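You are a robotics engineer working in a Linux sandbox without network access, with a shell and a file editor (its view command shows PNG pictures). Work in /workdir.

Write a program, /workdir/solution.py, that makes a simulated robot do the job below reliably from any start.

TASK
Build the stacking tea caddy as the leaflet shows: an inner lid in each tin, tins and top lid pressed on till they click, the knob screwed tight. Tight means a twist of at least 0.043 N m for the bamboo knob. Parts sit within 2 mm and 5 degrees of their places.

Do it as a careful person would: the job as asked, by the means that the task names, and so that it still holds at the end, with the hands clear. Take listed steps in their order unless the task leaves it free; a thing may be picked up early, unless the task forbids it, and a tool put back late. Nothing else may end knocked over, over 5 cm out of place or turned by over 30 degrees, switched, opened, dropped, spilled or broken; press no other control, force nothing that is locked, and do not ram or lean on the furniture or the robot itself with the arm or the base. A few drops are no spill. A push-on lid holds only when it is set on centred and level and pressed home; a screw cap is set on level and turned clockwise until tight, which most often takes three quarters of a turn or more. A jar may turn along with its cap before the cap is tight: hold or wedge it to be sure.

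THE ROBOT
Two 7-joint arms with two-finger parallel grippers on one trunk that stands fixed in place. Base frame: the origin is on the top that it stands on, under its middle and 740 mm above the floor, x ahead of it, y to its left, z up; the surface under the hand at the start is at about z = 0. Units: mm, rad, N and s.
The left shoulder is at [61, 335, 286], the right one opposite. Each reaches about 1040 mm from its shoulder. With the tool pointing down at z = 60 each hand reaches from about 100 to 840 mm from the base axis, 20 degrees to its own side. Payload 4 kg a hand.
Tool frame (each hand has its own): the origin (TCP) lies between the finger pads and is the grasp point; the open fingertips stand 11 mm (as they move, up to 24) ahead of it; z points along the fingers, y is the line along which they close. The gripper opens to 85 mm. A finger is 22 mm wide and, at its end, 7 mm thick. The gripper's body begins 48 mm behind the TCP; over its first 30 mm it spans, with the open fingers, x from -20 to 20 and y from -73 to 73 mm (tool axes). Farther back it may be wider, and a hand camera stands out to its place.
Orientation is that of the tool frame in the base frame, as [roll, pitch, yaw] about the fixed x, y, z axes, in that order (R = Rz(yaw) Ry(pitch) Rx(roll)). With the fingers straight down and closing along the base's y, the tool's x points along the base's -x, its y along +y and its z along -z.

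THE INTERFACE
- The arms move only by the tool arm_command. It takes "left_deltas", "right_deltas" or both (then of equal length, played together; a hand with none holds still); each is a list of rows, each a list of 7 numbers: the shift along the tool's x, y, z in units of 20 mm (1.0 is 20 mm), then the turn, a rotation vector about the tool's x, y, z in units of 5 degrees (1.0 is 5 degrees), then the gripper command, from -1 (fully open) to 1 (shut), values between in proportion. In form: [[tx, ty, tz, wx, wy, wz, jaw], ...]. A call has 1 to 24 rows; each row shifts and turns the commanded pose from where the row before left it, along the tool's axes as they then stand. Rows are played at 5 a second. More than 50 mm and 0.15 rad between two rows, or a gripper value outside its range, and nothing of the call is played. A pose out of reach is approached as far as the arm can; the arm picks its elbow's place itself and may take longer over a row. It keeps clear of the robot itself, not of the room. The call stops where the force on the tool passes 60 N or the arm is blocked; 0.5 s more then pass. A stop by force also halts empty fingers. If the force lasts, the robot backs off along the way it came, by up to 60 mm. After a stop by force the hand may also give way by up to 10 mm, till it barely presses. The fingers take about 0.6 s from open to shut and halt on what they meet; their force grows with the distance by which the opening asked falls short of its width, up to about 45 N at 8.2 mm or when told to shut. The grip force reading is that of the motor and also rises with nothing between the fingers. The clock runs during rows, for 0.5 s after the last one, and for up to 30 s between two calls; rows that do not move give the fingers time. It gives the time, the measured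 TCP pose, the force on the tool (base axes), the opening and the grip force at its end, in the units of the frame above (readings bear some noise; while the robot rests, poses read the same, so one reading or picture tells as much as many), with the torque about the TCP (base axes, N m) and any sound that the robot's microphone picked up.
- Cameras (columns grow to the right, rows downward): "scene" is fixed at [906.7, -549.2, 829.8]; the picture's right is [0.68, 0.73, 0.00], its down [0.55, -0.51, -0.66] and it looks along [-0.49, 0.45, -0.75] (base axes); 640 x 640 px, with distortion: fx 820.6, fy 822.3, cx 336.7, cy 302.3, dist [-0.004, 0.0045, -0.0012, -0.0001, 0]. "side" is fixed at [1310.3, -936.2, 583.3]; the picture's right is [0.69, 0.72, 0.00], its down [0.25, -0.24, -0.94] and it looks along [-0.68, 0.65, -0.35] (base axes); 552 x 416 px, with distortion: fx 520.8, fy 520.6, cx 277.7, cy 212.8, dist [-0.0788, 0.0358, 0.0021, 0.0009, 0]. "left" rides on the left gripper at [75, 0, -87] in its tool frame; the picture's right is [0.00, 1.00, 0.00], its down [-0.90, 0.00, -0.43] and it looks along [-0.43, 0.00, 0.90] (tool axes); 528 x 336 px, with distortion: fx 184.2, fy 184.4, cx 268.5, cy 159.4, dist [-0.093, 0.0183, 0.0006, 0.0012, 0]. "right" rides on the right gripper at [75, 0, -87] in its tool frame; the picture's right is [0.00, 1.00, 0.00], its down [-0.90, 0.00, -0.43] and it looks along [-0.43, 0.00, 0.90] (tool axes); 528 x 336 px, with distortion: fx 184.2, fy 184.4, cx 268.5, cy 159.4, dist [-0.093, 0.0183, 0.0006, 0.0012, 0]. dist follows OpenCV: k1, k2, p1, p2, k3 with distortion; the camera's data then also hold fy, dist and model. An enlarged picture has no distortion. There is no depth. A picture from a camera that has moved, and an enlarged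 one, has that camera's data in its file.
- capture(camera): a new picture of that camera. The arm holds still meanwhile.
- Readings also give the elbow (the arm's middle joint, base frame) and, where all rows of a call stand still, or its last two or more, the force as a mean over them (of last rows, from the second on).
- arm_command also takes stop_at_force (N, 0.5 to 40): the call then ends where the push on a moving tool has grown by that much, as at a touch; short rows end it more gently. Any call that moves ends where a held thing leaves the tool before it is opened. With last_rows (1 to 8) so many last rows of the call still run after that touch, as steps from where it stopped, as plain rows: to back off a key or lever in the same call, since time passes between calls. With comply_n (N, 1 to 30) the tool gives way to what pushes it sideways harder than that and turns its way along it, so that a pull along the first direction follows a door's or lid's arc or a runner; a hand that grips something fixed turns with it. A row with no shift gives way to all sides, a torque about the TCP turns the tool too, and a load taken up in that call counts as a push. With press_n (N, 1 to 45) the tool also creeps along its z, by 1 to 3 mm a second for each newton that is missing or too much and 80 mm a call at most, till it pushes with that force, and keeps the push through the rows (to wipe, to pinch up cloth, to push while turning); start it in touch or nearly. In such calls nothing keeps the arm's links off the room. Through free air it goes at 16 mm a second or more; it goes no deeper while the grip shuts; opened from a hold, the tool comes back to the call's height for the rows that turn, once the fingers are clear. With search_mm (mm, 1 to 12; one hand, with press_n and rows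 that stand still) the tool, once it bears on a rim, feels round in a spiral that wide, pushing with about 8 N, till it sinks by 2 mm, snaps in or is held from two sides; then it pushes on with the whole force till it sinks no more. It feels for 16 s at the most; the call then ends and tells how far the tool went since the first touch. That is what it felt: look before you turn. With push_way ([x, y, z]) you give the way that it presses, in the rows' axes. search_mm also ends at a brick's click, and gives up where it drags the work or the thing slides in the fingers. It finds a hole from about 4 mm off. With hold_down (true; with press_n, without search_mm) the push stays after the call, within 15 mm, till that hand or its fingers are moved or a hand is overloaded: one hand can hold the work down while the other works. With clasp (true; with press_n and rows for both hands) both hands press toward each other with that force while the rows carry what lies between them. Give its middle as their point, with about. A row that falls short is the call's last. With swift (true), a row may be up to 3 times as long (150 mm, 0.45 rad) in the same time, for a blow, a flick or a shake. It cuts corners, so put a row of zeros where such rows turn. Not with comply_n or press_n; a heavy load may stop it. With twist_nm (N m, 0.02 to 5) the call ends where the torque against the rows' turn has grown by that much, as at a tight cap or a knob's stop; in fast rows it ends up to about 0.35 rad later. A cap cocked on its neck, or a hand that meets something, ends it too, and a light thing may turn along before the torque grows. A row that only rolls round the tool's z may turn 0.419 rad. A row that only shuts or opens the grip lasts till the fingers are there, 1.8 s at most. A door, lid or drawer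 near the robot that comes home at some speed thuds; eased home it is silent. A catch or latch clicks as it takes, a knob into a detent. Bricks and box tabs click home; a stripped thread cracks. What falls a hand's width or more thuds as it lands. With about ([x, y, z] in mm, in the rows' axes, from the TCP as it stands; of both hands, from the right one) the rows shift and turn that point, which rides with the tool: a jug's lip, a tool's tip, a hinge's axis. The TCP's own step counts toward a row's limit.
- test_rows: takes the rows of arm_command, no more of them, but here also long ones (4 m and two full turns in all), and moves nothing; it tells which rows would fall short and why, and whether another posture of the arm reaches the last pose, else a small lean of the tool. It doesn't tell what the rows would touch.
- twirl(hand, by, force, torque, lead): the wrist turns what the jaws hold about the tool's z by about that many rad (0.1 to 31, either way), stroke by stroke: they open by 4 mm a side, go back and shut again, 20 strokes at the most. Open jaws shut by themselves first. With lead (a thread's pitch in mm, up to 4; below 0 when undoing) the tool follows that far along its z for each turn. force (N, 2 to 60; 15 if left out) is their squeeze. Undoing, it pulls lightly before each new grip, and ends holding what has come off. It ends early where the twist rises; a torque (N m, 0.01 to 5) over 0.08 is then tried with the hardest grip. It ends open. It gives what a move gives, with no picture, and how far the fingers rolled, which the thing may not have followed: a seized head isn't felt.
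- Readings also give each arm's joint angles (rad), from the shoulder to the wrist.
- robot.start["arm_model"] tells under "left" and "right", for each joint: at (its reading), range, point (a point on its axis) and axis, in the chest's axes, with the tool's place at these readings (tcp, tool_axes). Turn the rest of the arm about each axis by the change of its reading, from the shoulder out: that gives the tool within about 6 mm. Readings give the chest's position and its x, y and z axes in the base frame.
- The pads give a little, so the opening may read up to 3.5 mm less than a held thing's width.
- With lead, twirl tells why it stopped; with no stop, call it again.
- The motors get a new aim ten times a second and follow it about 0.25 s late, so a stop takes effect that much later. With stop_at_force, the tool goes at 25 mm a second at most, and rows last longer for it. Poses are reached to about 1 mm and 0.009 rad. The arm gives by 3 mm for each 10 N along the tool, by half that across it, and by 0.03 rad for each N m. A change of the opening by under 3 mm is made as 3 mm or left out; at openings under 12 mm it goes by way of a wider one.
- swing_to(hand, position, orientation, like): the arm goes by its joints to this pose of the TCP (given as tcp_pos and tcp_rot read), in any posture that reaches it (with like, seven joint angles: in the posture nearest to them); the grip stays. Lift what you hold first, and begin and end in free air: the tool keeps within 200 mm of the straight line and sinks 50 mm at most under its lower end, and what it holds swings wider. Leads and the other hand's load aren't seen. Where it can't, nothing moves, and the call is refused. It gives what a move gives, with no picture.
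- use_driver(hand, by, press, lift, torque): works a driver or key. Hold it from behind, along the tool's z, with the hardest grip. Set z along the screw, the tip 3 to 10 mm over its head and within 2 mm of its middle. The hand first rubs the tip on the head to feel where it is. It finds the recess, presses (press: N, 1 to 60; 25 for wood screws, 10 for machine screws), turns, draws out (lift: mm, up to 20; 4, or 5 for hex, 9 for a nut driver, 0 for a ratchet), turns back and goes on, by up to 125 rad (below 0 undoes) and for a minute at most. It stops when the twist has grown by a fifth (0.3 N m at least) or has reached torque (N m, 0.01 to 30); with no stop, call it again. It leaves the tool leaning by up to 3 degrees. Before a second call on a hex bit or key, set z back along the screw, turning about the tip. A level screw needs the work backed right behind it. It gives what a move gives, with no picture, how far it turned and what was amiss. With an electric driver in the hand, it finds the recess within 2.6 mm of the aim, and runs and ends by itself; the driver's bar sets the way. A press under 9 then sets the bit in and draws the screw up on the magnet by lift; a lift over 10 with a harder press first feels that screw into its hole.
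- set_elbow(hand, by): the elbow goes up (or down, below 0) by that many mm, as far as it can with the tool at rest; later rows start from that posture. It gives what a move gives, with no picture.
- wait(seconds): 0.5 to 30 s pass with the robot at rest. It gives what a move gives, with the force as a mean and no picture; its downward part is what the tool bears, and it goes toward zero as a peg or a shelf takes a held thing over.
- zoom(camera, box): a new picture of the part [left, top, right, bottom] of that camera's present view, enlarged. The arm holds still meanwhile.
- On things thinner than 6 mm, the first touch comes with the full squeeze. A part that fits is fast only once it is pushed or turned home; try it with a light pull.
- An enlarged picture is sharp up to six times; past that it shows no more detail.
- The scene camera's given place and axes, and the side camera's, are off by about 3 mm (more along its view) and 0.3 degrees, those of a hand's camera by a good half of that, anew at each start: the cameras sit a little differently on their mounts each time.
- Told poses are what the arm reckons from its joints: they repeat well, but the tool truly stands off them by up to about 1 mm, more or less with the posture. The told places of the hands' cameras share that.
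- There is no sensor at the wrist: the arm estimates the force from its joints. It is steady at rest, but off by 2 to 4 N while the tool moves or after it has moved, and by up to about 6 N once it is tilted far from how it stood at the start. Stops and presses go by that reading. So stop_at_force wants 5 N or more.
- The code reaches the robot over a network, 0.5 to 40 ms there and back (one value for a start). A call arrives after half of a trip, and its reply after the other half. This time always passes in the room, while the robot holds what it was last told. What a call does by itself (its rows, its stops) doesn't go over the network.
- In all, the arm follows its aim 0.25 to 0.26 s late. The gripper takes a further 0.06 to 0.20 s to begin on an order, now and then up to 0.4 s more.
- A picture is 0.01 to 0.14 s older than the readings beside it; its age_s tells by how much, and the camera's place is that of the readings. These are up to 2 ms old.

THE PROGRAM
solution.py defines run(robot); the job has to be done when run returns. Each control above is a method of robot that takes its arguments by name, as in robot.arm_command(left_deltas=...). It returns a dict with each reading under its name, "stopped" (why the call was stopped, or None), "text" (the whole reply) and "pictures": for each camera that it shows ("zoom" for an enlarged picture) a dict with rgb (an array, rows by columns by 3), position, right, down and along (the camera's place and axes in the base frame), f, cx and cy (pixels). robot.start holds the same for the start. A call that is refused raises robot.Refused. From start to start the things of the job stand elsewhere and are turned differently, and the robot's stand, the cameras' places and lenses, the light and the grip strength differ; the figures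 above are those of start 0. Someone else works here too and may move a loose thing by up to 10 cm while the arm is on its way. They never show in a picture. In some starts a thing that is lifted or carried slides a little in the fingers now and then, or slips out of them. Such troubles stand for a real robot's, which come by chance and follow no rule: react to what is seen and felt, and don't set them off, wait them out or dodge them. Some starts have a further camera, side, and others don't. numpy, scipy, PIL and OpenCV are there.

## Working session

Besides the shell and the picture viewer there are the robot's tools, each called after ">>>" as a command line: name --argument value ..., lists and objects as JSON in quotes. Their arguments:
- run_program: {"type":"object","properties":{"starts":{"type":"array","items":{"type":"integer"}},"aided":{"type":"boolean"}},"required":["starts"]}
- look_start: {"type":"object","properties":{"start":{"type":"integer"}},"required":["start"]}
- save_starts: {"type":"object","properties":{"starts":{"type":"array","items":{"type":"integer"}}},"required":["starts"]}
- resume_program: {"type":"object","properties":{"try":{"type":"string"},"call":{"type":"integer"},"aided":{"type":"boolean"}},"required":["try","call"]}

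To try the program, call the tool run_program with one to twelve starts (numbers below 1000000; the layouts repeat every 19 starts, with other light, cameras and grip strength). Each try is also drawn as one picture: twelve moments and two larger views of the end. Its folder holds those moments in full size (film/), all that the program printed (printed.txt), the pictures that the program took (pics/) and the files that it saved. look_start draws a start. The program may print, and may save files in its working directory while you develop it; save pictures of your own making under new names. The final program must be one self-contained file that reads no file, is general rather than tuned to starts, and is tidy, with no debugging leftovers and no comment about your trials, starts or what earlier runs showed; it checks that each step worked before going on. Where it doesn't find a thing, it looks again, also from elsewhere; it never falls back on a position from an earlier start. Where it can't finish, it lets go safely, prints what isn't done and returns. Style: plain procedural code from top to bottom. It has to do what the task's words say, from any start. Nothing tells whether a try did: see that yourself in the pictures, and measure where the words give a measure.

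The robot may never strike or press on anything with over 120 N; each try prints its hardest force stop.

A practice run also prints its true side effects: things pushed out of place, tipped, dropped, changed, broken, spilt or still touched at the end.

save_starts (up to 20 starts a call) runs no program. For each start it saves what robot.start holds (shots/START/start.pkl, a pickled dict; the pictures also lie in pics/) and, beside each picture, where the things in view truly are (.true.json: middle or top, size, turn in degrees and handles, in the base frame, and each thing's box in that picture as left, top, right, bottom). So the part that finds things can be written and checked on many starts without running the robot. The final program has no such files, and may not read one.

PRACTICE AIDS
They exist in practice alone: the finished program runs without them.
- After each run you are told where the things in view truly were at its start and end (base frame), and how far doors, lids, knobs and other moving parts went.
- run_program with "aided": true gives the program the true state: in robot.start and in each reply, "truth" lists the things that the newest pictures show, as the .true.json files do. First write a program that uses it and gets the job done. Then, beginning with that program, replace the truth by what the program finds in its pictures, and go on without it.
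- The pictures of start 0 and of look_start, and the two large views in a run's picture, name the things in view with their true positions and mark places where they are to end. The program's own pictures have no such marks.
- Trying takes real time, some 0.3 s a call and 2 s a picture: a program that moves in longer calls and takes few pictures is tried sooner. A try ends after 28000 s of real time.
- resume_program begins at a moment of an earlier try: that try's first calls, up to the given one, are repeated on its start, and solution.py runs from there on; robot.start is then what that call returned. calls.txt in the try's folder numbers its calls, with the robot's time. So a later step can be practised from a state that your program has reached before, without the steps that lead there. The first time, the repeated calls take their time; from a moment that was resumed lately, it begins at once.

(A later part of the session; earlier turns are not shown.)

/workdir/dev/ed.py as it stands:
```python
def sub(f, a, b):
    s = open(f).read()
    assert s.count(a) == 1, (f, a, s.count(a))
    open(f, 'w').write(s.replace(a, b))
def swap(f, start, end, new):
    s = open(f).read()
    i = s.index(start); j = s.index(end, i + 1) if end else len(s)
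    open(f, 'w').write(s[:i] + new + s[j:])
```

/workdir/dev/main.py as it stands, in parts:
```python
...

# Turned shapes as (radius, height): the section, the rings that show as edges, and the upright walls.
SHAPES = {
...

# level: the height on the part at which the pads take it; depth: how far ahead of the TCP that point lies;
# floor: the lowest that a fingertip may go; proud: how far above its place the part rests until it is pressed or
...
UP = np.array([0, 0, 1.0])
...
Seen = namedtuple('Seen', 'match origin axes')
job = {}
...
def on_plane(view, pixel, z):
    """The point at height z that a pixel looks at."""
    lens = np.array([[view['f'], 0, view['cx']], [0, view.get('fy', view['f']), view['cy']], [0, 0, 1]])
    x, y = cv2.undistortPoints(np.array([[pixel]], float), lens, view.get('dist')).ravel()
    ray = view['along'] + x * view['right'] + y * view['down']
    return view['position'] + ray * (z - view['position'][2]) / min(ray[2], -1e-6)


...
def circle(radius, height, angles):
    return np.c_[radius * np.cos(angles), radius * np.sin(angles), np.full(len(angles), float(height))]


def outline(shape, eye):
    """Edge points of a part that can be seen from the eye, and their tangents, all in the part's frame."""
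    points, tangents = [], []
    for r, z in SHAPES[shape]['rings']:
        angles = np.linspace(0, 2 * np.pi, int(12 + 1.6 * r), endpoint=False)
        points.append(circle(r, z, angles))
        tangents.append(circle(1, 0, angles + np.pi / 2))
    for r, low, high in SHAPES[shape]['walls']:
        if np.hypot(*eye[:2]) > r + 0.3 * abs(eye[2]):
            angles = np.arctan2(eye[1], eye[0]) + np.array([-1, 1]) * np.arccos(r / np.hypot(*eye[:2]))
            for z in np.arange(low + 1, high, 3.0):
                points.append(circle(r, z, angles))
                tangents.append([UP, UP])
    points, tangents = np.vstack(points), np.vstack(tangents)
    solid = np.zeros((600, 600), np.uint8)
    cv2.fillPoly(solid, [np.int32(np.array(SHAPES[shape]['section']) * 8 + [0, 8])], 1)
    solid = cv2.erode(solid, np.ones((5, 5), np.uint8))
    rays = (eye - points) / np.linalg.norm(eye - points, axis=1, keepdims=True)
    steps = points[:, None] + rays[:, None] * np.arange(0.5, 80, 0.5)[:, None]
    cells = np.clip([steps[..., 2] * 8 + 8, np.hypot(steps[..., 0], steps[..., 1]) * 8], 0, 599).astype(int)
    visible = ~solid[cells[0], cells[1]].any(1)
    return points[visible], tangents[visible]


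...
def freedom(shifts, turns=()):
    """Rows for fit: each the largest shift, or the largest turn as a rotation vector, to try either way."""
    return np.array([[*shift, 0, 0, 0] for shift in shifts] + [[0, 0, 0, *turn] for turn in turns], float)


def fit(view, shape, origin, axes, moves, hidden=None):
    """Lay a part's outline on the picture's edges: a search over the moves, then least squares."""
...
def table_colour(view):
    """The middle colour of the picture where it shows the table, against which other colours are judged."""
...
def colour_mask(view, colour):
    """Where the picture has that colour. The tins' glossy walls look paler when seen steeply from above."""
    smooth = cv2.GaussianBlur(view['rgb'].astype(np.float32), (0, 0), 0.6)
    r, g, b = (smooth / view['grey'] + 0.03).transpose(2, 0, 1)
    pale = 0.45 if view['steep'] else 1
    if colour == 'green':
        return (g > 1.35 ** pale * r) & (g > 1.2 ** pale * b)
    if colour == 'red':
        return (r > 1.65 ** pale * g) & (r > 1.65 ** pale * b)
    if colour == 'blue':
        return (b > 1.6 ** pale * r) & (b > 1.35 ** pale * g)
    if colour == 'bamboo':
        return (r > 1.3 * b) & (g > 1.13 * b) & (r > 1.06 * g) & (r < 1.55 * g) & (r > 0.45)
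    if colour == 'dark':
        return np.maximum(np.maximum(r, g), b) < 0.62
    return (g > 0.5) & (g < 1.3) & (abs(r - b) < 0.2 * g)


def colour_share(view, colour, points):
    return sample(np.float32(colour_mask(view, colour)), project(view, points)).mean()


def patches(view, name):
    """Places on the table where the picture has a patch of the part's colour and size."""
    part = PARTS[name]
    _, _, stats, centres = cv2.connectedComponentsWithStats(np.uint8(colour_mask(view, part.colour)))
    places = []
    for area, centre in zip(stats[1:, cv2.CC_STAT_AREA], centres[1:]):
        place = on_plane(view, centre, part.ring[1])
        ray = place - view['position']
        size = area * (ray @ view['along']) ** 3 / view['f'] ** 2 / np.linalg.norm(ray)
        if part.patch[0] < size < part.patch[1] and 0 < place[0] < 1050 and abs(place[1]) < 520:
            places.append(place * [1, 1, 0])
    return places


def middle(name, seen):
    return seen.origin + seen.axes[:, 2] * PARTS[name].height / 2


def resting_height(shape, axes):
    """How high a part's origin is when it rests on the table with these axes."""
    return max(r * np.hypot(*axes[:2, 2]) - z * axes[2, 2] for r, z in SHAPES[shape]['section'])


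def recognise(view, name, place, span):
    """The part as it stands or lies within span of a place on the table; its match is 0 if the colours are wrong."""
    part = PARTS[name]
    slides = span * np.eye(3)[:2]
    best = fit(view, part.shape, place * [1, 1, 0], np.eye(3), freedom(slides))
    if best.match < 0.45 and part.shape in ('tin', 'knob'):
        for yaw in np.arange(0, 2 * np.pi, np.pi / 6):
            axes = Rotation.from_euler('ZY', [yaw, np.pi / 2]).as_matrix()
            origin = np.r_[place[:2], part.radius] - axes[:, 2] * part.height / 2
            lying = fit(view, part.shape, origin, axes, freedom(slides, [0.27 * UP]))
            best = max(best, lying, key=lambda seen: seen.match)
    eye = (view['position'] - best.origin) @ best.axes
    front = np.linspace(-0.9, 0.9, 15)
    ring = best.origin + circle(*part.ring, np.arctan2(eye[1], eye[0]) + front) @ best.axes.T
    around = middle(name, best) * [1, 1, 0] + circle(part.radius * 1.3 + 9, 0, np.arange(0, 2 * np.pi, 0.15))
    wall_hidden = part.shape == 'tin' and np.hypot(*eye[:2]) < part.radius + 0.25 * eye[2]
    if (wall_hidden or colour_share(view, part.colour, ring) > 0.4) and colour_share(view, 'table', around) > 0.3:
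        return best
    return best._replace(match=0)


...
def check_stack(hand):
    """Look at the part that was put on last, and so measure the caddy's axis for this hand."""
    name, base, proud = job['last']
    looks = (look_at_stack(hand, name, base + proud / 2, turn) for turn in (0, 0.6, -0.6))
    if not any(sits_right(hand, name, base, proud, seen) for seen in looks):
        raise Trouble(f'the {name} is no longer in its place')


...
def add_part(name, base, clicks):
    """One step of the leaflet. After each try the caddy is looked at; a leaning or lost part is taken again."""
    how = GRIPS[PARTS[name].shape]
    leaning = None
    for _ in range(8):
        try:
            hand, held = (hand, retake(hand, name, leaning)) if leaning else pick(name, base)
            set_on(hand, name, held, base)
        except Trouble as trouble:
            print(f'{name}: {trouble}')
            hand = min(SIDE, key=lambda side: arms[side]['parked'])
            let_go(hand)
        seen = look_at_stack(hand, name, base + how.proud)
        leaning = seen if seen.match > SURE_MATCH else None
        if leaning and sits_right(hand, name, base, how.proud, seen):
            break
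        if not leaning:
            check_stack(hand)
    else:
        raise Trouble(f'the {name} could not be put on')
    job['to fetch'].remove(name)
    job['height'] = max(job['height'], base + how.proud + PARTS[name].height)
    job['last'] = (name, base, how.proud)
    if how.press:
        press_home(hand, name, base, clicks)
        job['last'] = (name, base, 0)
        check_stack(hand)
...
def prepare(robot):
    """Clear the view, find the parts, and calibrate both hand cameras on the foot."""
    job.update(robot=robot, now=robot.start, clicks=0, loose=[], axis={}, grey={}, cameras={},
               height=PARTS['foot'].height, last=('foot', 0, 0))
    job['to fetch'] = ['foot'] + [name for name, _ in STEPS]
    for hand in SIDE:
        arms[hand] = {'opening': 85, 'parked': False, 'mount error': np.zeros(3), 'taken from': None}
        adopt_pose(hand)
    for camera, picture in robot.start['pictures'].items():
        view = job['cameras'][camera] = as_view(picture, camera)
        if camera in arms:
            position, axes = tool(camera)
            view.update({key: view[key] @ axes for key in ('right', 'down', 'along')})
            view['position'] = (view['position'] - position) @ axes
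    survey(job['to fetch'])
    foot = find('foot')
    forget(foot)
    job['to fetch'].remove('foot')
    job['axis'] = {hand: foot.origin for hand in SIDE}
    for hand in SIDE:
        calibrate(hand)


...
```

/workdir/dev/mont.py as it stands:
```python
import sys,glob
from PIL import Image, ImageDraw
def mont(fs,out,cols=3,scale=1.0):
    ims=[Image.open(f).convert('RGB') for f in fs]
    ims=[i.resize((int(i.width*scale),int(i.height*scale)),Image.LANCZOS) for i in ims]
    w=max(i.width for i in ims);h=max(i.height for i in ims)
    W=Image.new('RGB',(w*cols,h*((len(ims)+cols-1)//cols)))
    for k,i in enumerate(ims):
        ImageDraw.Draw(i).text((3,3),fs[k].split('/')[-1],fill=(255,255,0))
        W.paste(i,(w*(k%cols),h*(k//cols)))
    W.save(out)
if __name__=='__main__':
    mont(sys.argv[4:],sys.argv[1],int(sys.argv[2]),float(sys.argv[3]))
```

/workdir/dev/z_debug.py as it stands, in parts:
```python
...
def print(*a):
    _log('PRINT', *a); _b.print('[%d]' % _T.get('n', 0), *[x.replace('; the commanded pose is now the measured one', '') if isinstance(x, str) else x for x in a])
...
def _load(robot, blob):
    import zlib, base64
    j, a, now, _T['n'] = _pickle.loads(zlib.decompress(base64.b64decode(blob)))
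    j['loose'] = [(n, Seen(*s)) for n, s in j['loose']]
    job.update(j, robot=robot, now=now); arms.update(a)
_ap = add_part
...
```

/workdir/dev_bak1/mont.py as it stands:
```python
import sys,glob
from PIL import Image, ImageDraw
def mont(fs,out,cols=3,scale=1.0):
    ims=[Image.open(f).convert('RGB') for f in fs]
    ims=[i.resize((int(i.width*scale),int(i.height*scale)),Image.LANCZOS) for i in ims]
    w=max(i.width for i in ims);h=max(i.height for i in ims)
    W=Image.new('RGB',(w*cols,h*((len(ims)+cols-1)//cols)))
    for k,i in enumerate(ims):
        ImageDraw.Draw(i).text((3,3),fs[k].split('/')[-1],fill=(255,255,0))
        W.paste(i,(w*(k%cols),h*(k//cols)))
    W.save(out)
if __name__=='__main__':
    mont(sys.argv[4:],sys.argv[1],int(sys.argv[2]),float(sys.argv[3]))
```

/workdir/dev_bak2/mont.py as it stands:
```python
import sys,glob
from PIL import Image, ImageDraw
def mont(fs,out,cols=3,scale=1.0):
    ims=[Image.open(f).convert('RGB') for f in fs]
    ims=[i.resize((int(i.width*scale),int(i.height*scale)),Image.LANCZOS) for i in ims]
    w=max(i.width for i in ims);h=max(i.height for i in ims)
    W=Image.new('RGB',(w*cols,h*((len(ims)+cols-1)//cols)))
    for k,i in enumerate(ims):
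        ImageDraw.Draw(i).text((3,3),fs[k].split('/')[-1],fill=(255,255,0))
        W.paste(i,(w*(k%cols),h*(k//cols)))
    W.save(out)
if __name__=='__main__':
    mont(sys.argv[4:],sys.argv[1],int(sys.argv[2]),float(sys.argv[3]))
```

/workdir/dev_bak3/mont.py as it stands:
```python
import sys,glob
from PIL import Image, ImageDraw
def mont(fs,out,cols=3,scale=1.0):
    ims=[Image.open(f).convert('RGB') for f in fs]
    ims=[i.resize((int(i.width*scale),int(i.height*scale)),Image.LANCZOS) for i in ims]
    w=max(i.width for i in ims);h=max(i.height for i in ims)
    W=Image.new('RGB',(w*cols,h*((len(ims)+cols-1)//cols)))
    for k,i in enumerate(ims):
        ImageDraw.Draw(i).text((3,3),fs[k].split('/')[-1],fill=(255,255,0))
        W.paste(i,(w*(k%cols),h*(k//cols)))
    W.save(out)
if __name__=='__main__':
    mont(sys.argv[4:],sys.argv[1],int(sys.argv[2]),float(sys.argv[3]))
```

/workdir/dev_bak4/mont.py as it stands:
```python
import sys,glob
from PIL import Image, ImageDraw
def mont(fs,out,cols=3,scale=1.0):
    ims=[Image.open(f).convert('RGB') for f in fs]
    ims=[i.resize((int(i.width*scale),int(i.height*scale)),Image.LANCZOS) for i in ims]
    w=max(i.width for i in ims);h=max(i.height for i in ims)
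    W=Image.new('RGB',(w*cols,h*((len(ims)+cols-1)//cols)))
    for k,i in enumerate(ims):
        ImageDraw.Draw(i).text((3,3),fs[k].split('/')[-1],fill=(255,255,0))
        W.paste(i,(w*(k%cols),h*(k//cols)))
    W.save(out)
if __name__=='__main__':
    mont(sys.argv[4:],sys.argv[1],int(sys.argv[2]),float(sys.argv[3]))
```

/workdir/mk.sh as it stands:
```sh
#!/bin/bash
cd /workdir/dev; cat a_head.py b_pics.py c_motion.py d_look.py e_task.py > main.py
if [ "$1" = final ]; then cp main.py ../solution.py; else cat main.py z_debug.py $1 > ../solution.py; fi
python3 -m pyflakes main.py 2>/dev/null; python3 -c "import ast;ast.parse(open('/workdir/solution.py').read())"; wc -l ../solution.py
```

>>> resume_program --try "runs/054_start16" --call 102 --aided true

```text
start 16: the program ran to its end; ended at 369 s after 58 calls; force stops 0; side effects: none; picture: runs/057_start16/film.png
truly, at the start (base frame, mm): inner lid middle [413.0, -79.0, 8.0], turned 68.0 degrees; inner lid middle [619.0, -29.0, 8.0], turned 63.0 degrees; inner lid middle [407.0, 210.0, 8.0], turned -35.0 degrees; green stacking tin middle [196.0, 213.0, 29.0], turned -156.0 degrees; red stacking tin middle [591.0, 162.0, 29.0], turned 31.0 degrees; blue stacking tin middle [773.0, 109.0, 29.0], turned 25.0 degrees; top lid middle [297.0, -54.0, 17.0], turned -14.0 degrees; bamboo knob middle [248.0, 40.0, 13.0], turned -86.0 degrees; leaflet middle [511.0, -240.0, 133.0], turned 176.0 degrees; bamboo caddy foot middle [430.0, 50.0, 19.0], turned -180.0 degrees
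truly, at the end (base frame, mm): inner lid middle [413.0, -79.0, 8.0], turned 68.0 degrees; inner lid middle [695.0, 201.0, 8.0], turned 103.0 degrees; inner lid middle [407.0, 210.0, 8.0], turned -35.0 degrees; green stacking tin middle [196.0, 213.0, 29.0], turned -156.0 degrees; red stacking tin middle [109.0, -148.0, 29.0], turned 141.0 degrees; blue stacking tin middle [773.0, 109.0, 29.0], turned 25.0 degrees; top lid middle [590.0, -133.0, 16.0], turned 58.0 degrees; bamboo knob middle [719.0, -60.0, 13.0], turned 145.0 degrees
[55] red tin lean 90 [ 200. -100.] [('inner lid', [695.0, 201.0, 8.0], 180), ('top lid', [590.0, -133.0, 16.0], 158), ('bamboo knob', [719.0, -60.0, 13.0], 180)]
[72] red tin lean 110 [ 200. -100.] [('inner lid', [695.0, 201.0, 8.0], 180), ('top lid', [590.0, -133.0, 16.0], 158), ('bamboo knob', [719.0, -60.0, 13.0], 180)]
[75] {'inner': array([695., 201.,  10.]), 'top': array([ 587., -123.,   16.]), 'knob': array([640.,   0.,  12.]), 'red tin': array([ 200., -100.,   15.])} [('inner lid', [413.0, -79.0, 8.0], 0), ('inner lid', [695.0, 201.0, 8.0], 180), ('inner lid', [407.0, 210.0, 8.0], 0), ('green stacking tin', [196.0, 213.0, 29.0], 0), ('red stacking tin', [109.0, -148.0, 29.0], 0), ('blue stacking tin', [773.0, 109.0, 29.0], 0), ('top lid', [590.0, -133.0, 16.0], 158), ('bamboo knob', [719.0, -60.0, 13.0], 180)]
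```

```bash
cd /workdir; cat runs/057_start16/log.txt | cut -c1-160 | head -20; ls runs/057_start16/pics/*.png | tail -9; python3 dev/mont.py /tmp/m.png 3 0.85 $(ls runs/057_start16/pics/*zoom.png | tail -8 | sed -n '1p;2p;5p;6p') $(ls runs/056_start16/pics/*zoom.png | tail -2)
```

```text
[38 248]   swing right [-0.194, -0.01, 0.572, 1.599, 0.005, 1.546, 0.005]
[42 257]   ODD [('inner lid', 8, 180), ('top lid', 16, 158), ('bamboo knob', 13, 180)]
[42 257]   stack left foot m 0.46 [430.4  50.3  -0.2] tilt 1.2 err [ 0.3  0.4 -3.7] tilt 0 J [-0.2  0.1  0.8]
[44 260]   see red tin m 0.64 [590.2 161.7  28.5] tilt 0.0 err [-0.8 -0.3 -0.5] tilt 0
[51 281]   feel False [ 0.7  1.3 -0.2] F [-2.2  4.1  2. ]
[55 286] capture left
[55 286] PRINT red tin lean 90 [ 200. -100.] [('inner lid', [695.0, 201.0, 8.0], 180), ('top lid', [590.0, -133.0, 16.0], 158), ('bamboo knob', [719.0, -60.0, 1
[57 290]   see red tin m 0.00 [196.4 -93.1  28.5] tilt 90.0 err [76.4 42.9 -0.5] tilt 0
[58 290] capture left
[59 290]   see red tin m 0.48 [ 121.  -136.6   28.5] tilt 0.0 err [ 1.  -0.6 -0.5] tilt 0
[61 293]   see red tin m 0.54 [ 120.2 -136.5   28.5] tilt 0.0 err [ 0.2 -0.5 -0.5] tilt 0
[68 314]   feel False [-0.9 -0.7  0.6] F [-3.6  4.2  0.8]
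[72 319] capture left
[72 319] PRINT red tin lean 110 [ 200. -100.] [('inner lid', [695.0, 201.0, 8.0], 180), ('top lid', [590.0, -133.0, 16.0], 158), ('bamboo knob', [719.0, -60.0, 
[75 328] capture scene
[75 328] PRINT {'inner': array([695., 201.,  10.]), 'top': array([ 587., -123.,   16.]), 'knob': array([640.,   0.,  12.]), 'red tin': array([ 200., -100.,   15
[93 367]   swing right [-0.188, -0.005, 0.586, 1.597, 0.0, 1.553, 0.012]
runs/057_start16/pics/177_scene.png
runs/057_start16/pics/178_zoom.png
runs/057_start16/pics/179_zoom.png
runs/057_start16/pics/180_zoom.png
runs/057_start16/pics/181_zoom.png
runs/057_start16/pics/184_zoom.png
runs/057_start16/pics/190_zoom.png
runs/057_start16/pics/192_zoom.png
runs/057_start16/pics/194_zoom.png
```

View /tmp/m.png

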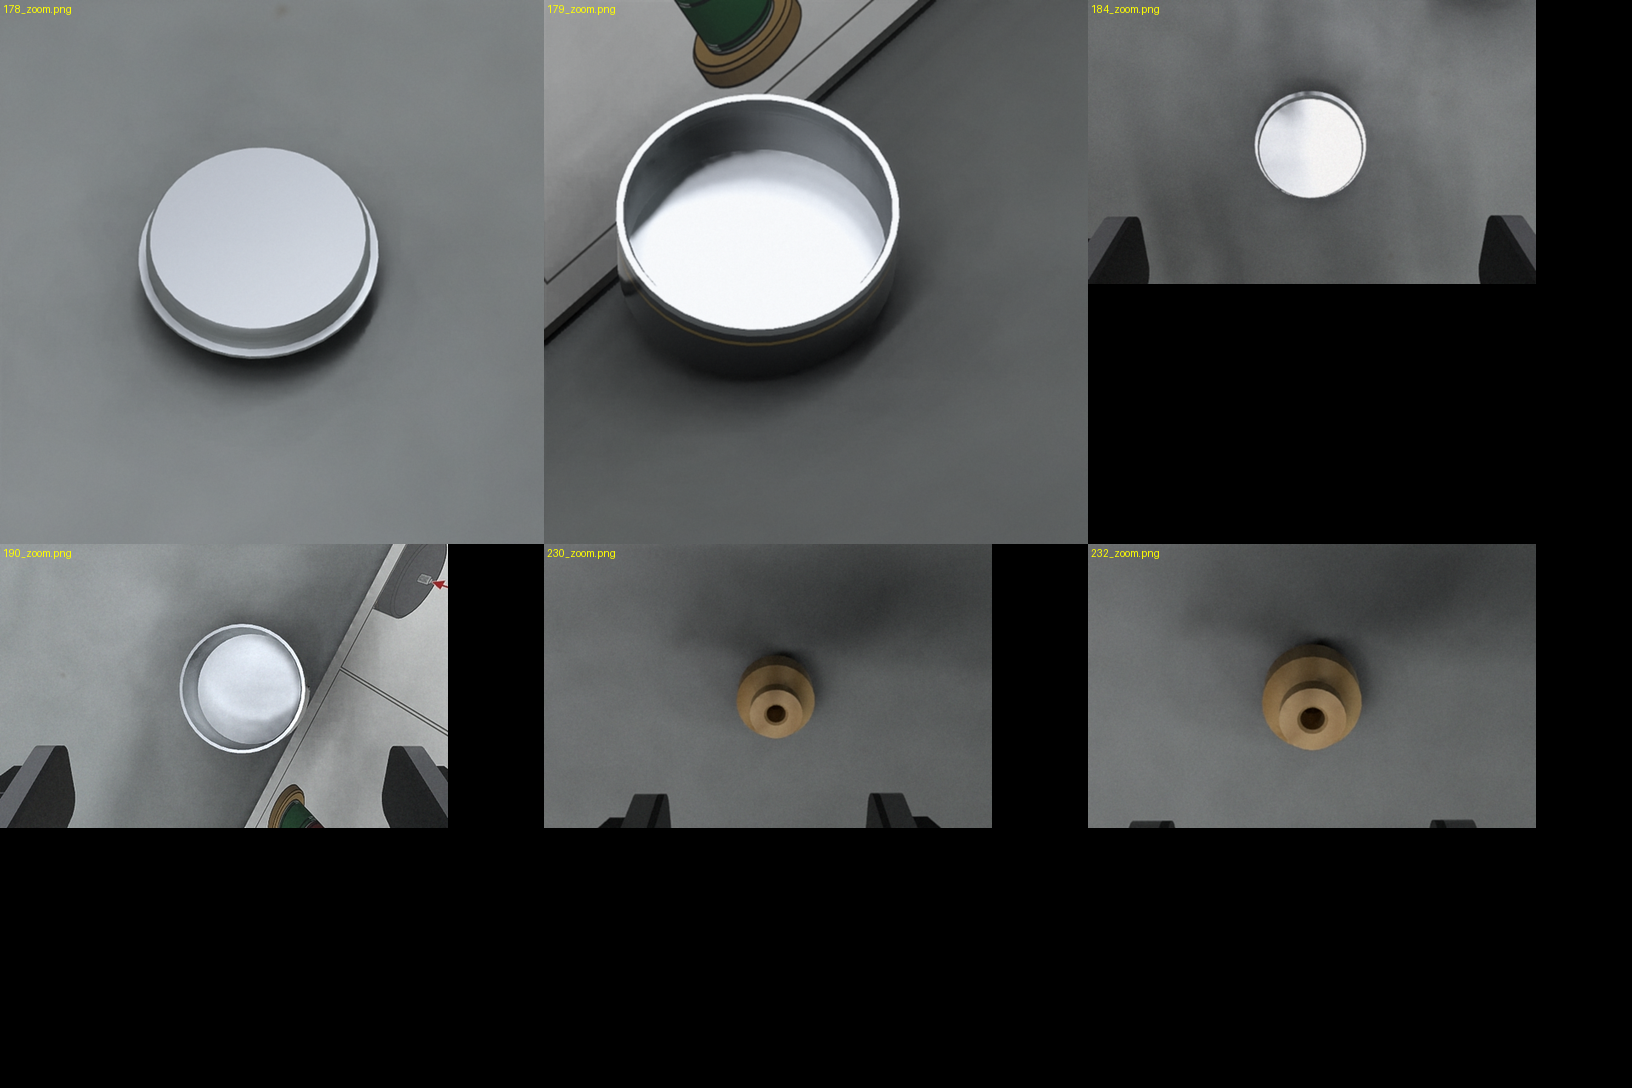

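```bash
cd /workdir/dev && python3 - <<'EOF'
from ed import *
swap('a_head.py', "# Turned shapes as", "# level: the height", '''# Turned shapes as (radius, height): the section, the rings that show as edges, those that show only from below,
# and the upright walls. rests: the leans, in degrees, at which the shape can lie on the table.
SHAPES = {
    'foot': dict(section=[(0, 6), (50, 6), (50, 14.5), (42, 14.5), (42, 19.4), (39, 22.2), (26, 22.2), (26, 30.3),
                          (25, 31.2), (0, 31.2)],
                 rings=[(42, 19.4), (39, 22.2), (26, 22.2), (26, 30.3), (25, 31.2)],
                 below=[], walls=[], rests=[]),
    'tin': dict(section=[(0, 19), (26.4, 19), (26.4, 0), (28.4, 0), (28.4, 47.6), (25.8, 48), (25.8, 57), (24.6, 57),
                         (24.6, 21), (0, 21)],
                rings=[(28.5, 0), (28.5, 2.5), (28.1, 47.8), (26, 48), (25.8, 57), (24.6, 57)],
                below=[(26.8, 0), (26.4, 19)], walls=[(28.4, 0, 48), (25.8, 48, 57)], rests=[90, 180]),
    'inner': dict(section=[(0, 0), (24.4, 0), (24.4, 6), (25.6, 6), (25.6, 7.2), (23, 7.2), (23, 1.2), (6.5, 1.2),
                           (6.5, 15.4), (5.4, 16.4), (0, 16.4)],
                  rings=[(25.7, 7), (23, 7.2), (23, 1.2), (6.5, 1.5), (6.5, 15.4)],
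                  below=[(23.3, 0)], walls=[(6.5, 1.2, 15.4)], rests=[154, 180]),
    'top': dict(section=[(0, 21), (26.6, 21), (26.6, 0), (28.6, 0), (28.6, 21), (26.6, 23), (3, 23), (3, 32), (2, 33),
                         (0, 33)],
                rings=[(28.6, 0), (28.6, 2.5), (28.6, 21), (26.6, 23), (3, 23.2), (3, 32), (2, 33)],
                below=[(27, 0), (26.6, 21)], walls=[(28.6, 0, 21), (3, 23, 32)], rests=[90, 158]),
    'knob': dict(section=[(0, 0), (9, 0), (9, 7.5), (14, 11), (14, 22), (11, 25), (0, 25)],
                 rings=[(9, 0), (14, 11), (14, 22), (11, 25)],
                 below=[(3.3, 0), (9, 7.5)], walls=[(9, 0, 7.5), (14, 11, 22)], rests=[90, 180]),
}

# ring: a (radius, height) that has the colour; patch: least and largest area of that colour in view.
Part = namedtuple('Part', 'shape radius height colour ring patch')
PARTS = {
    'foot': Part('foot', 62, 31, 'bamboo', (33, 22.2), (1500, 9000)),
    'green tin': Part('tin', 28.5, 57, 'green', (28.4, 25), (200, 5000)),
    'red tin': Part('tin', 28.5, 57, 'red', (28.4, 25), (200, 5000)),
    'blue tin': Part('tin', 28.5, 57, 'blue', (28.4, 25), (200, 5000)),
    'top lid': Part('top', 28.5, 33, 'dark', (28.6, 14), (300, 5000)),
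    'knob': Part('knob', 14, 25, 'bamboo', (12.5, 23.5), (200, 1300)),
    'inner lid': Part('inner', 26, 16.4, 'dark', (6.5, 10), (50, 900)),
}

''')
sub('b_pics.py', "    for r, z in SHAPES[shape]['rings']:", "    for r, z in SHAPES[shape]['rings'] + (SHAPES[shape]['below'] if eye[2] < 0 else []):")
sub('b_pics.py', """    return (g > 0.5) & (g < 1.3)""", """    if colour == 'bright':
        return np.minimum(np.minimum(r, g), b) > 1.3
    return (g > 0.5) & (g < 1.3)""")
swap('b_pics.py', "def patches(", "def middle(", '''def patches(view, name):
    """Places on the table where the picture has a patch of the part's colour and size. After a mishap, a lid may
    lie with its bright underside up."""
    part, places = PARTS[name], []
    kinds = [(part.colour, *part.patch)] + [('bright', 300, 5000)] * (job['mishap'] and 'lid' in name)
    for colour, least, largest in kinds:
        _, _, stats, centres = cv2.connectedComponentsWithStats(np.uint8(colour_mask(view, colour)))
        for area, centre in zip(stats[1:, cv2.CC_STAT_AREA], centres[1:]):
            place = on_plane(view, centre, part.ring[1])
            ray = place - view['position']
            size = area * (ray @ view['along']) ** 3 / view['f'] ** 2 / np.linalg.norm(ray)
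            if least < size < largest and 0 < place[0] < 1050 and abs(place[1]) < 520:
                places.append(place * [1, 1, 0])
    return places


''')
swap('b_pics.py', "def recognise(", None, '''def colours_agree(view, name, seen):
    """Whether the part has its colour where it should show, and the table lies around it."""
    part = PARTS[name]
    eye = (view['position'] - seen.origin) @ seen.axes
    ring = seen.origin + circle(*part.ring, np.arctan2(eye[1], eye[0]) + np.linspace(-0.9, 0.9, 15)) @ seen.axes.T
    around = middle(name, seen) * [1, 1, 0] + circle(part.radius * 1.3 + 9, 0, np.arange(0, 2 * np.pi, 0.15))
    wall_hidden = np.hypot(*eye[:2]) < part.radius + 0.25 * abs(eye[2])
    hidden = {'tin': wall_hidden, 'top': wall_hidden and eye[2] < 0, 'inner': eye[2] < 0}.get(part.shape)
    return (hidden or colour_share(view, part.colour, ring) > 0.4) and colour_share(view, 'table', around) > 0.3


def recognise(view, name, place, span):
    """The part as it stands or lies within span of a place on the table; after a mishap it may be upturned too."""
    part = PARTS[name]
    best = Seen(0, place, np.eye(3))
    for lean in [0] + SHAPES[part.shape]['rests']:
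        if lean and not job['mishap'] and (lean > 90 or best.match > 0.45):
            break
        moves = freedom(span * np.eye(3)[:2], [0.27 * UP] if lean % 180 else [])
        for yaw in range(0, 360, 30) if lean % 180 else [0]:
            axes = Rotation.from_euler('ZY', [yaw, lean], degrees=True).as_matrix()
            origin = np.r_[place[:2] - axes[:2, 2] * part.height / 2, resting_height(part.shape, axes) if lean else 0]
            seen = fit(view, part.shape, origin, axes, moves)
            if seen.match > best.match + 0.03 * (best.axes[2, 2] == 1) and colours_agree(view, name, seen):
                best = seen
    return best


''')
sub('e_task.py', """    leaning = None
    for _ in range(8):""", """    leaning, job['mishap'] = None, False
    for _ in range(8):""")
sub('e_task.py', """        if not leaning:
            check_stack(hand)
""", """        job['mishap'] = True
        if not leaning:
            check_stack(hand)
""")
sub('e_task.py', "clicks=0, loose=[],", "clicks=0, mishap=False, loose=[],")
sub('z_debug.py', "job.update(j, robot=robot, now=now)", "job['mishap'] = False; job.update(j, robot=robot, now=now)")
EOF
cd ..; ./mk.sh; cat dev/pj.py | head -20; cat > dev/t11.py <<'EOF'
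import sys, time; sys.path.insert(0, '/workdir/dev')
import main as m, numpy as np, json, cv2
np.set_printoptions(precision=1, suppress=True)
def load(p, grey=None, steep=False):
    d = json.load(open(p + '.json')); v = {k: np.array(x, float) if isinstance(x, list) else x for k, x in d.items()}
    v['rgb'] = cv2.imread(p + '.png')[:, :, ::-1].copy(); v.update(edges={}, steep=steep)
    v['grey'] = m.table_colour(v) if grey is None else grey
    return v
m.job['mishap'] = True
R = '/workdir/runs/057_start16/pics/'
wide = load(R + '177_scene')
for name in ('inner lid', 'top lid', 'knob', 'red tin'):
    t = time.time()
    g = [m.recognise(wide, name, p, m.PARTS[name].radius + 6) for p in m.patches(wide, name)]
    print(name, len(g), '%.1fs' % (time.time() - t), [(round(float(s.match), 2), m.middle(name, s).round(), int(np.degrees(np.arccos(s.axes[2, 2])))) for s in sorted(g, key=lambda s: -s.match)[:7]])
for f, name, c, st in [(R + '178_zoom', 'inner lid', (690, 194), 0), (R + '179_zoom', 'top lid', (586, -140), 0), (R + '184_zoom', 'inner lid', (695, 201), 1), (R + '190_zoom', 'top lid', (590, -133), 1), ('/workdir/runs/056_start16/pics/230_zoom', 'knob', (118, -145), 1)]:
    v = load(f, steep=bool(st)); v['grey'] = np.median(v['rgb'].reshape(-1, 3), 0) + 1
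    s = m.recognise(v, name, np.r_[c, 0.], 16)
    print(name, round(s.match, 2), m.middle(name, s), int(np.degrees(np.arccos(s.axes[2, 2]))), s.axes[:, 2].round(2))
EOF
python3 dev/t11.py
```

```text
1235 ../solution.py
import numpy as np
def proj(c,P):
    d=np.atleast_2d(P)-c['position'];z=d@c['along'];x=d@c['right']/z;y=d@c['down']/z
    if 'dist' in c:
        k1,k2,p1,p2,k3=c['dist'];r2=x*x+y*y;g=1+k1*r2+k2*r2**2+k3*r2**3
        x,y=x*g+2*p1*x*y+p2*(r2+2*x*x),y*g+p1*(r2+2*y*y)+2*p2*x*y
    return np.c_[c['cx']+c['f']*x,c['cy']+c.get('fy',c['f'])*y]
import json,cv2
def loadpic(f):
    c=json.load(open(f.replace('.png','.json')))
    c={k:(np.array(v,float) if isinstance(v,list) else v) for k,v in c.items()}
    c['rgb']=cv2.imread(f)[...,::-1].copy()
    return c
inner lid 21 14.5s [(0.71, array([692., 195.,   8.]), 180), (0.71, array([692., 195.,   8.]), 180), (0.63, array([ 581., -146.,   10.]), 154), (0.63, array([ 581., -146.,   10.]), 154), (0.49, array([757.,  96.,  10.]), 154), (0.49, array([403., 202.,   8.]), 0), (0.47, array([ 108., -156.,   10.]), 154)]
top lid 12 32.3s [(0.66, array([ 586., -140.,   16.]), 157), (0.44, array([432.,  68.,  16.]), 158), (0.41, array([775., 109.,  16.]), 157), (0.37, array([702., 199.,  16.]), 158), (0.37, array([815., 411.,  29.]), 90), (0.31, array([188., 203.,  16.]), 0), (0.3, array([ 109., -154.,   29.]), 89)]
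knob 4 2.1s [(0.54, array([715., -68.,  12.]), 180), (0.0, array([ 368., -501.,   12.]), 0), (0.0, array([ 356., -209.,   12.]), 0), (0.0, array([ 639., -232.,   12.]), 0)]
red tin 1 1.4s [(0.57, array([  99., -161.,   28.]), 0)]
inner lid 0.81 [691.7 195.6   8.2] 180 [ 0.  0. -1.]
top lid 0.58 [ 585.3 -140.1   16. ] 157 [-0.2 -0.3 -0.9]
inner lid 0.76 [694.8 201.7   8.2] 180 [ 0.  0. -1.]
top lid 0.61 [ 590.9 -134.    16. ] 157 [-0.1 -0.3 -0.9]
knob 0.54 [ 119.3 -144.5   12.5] 180 [ 0.  0. -1.]
```

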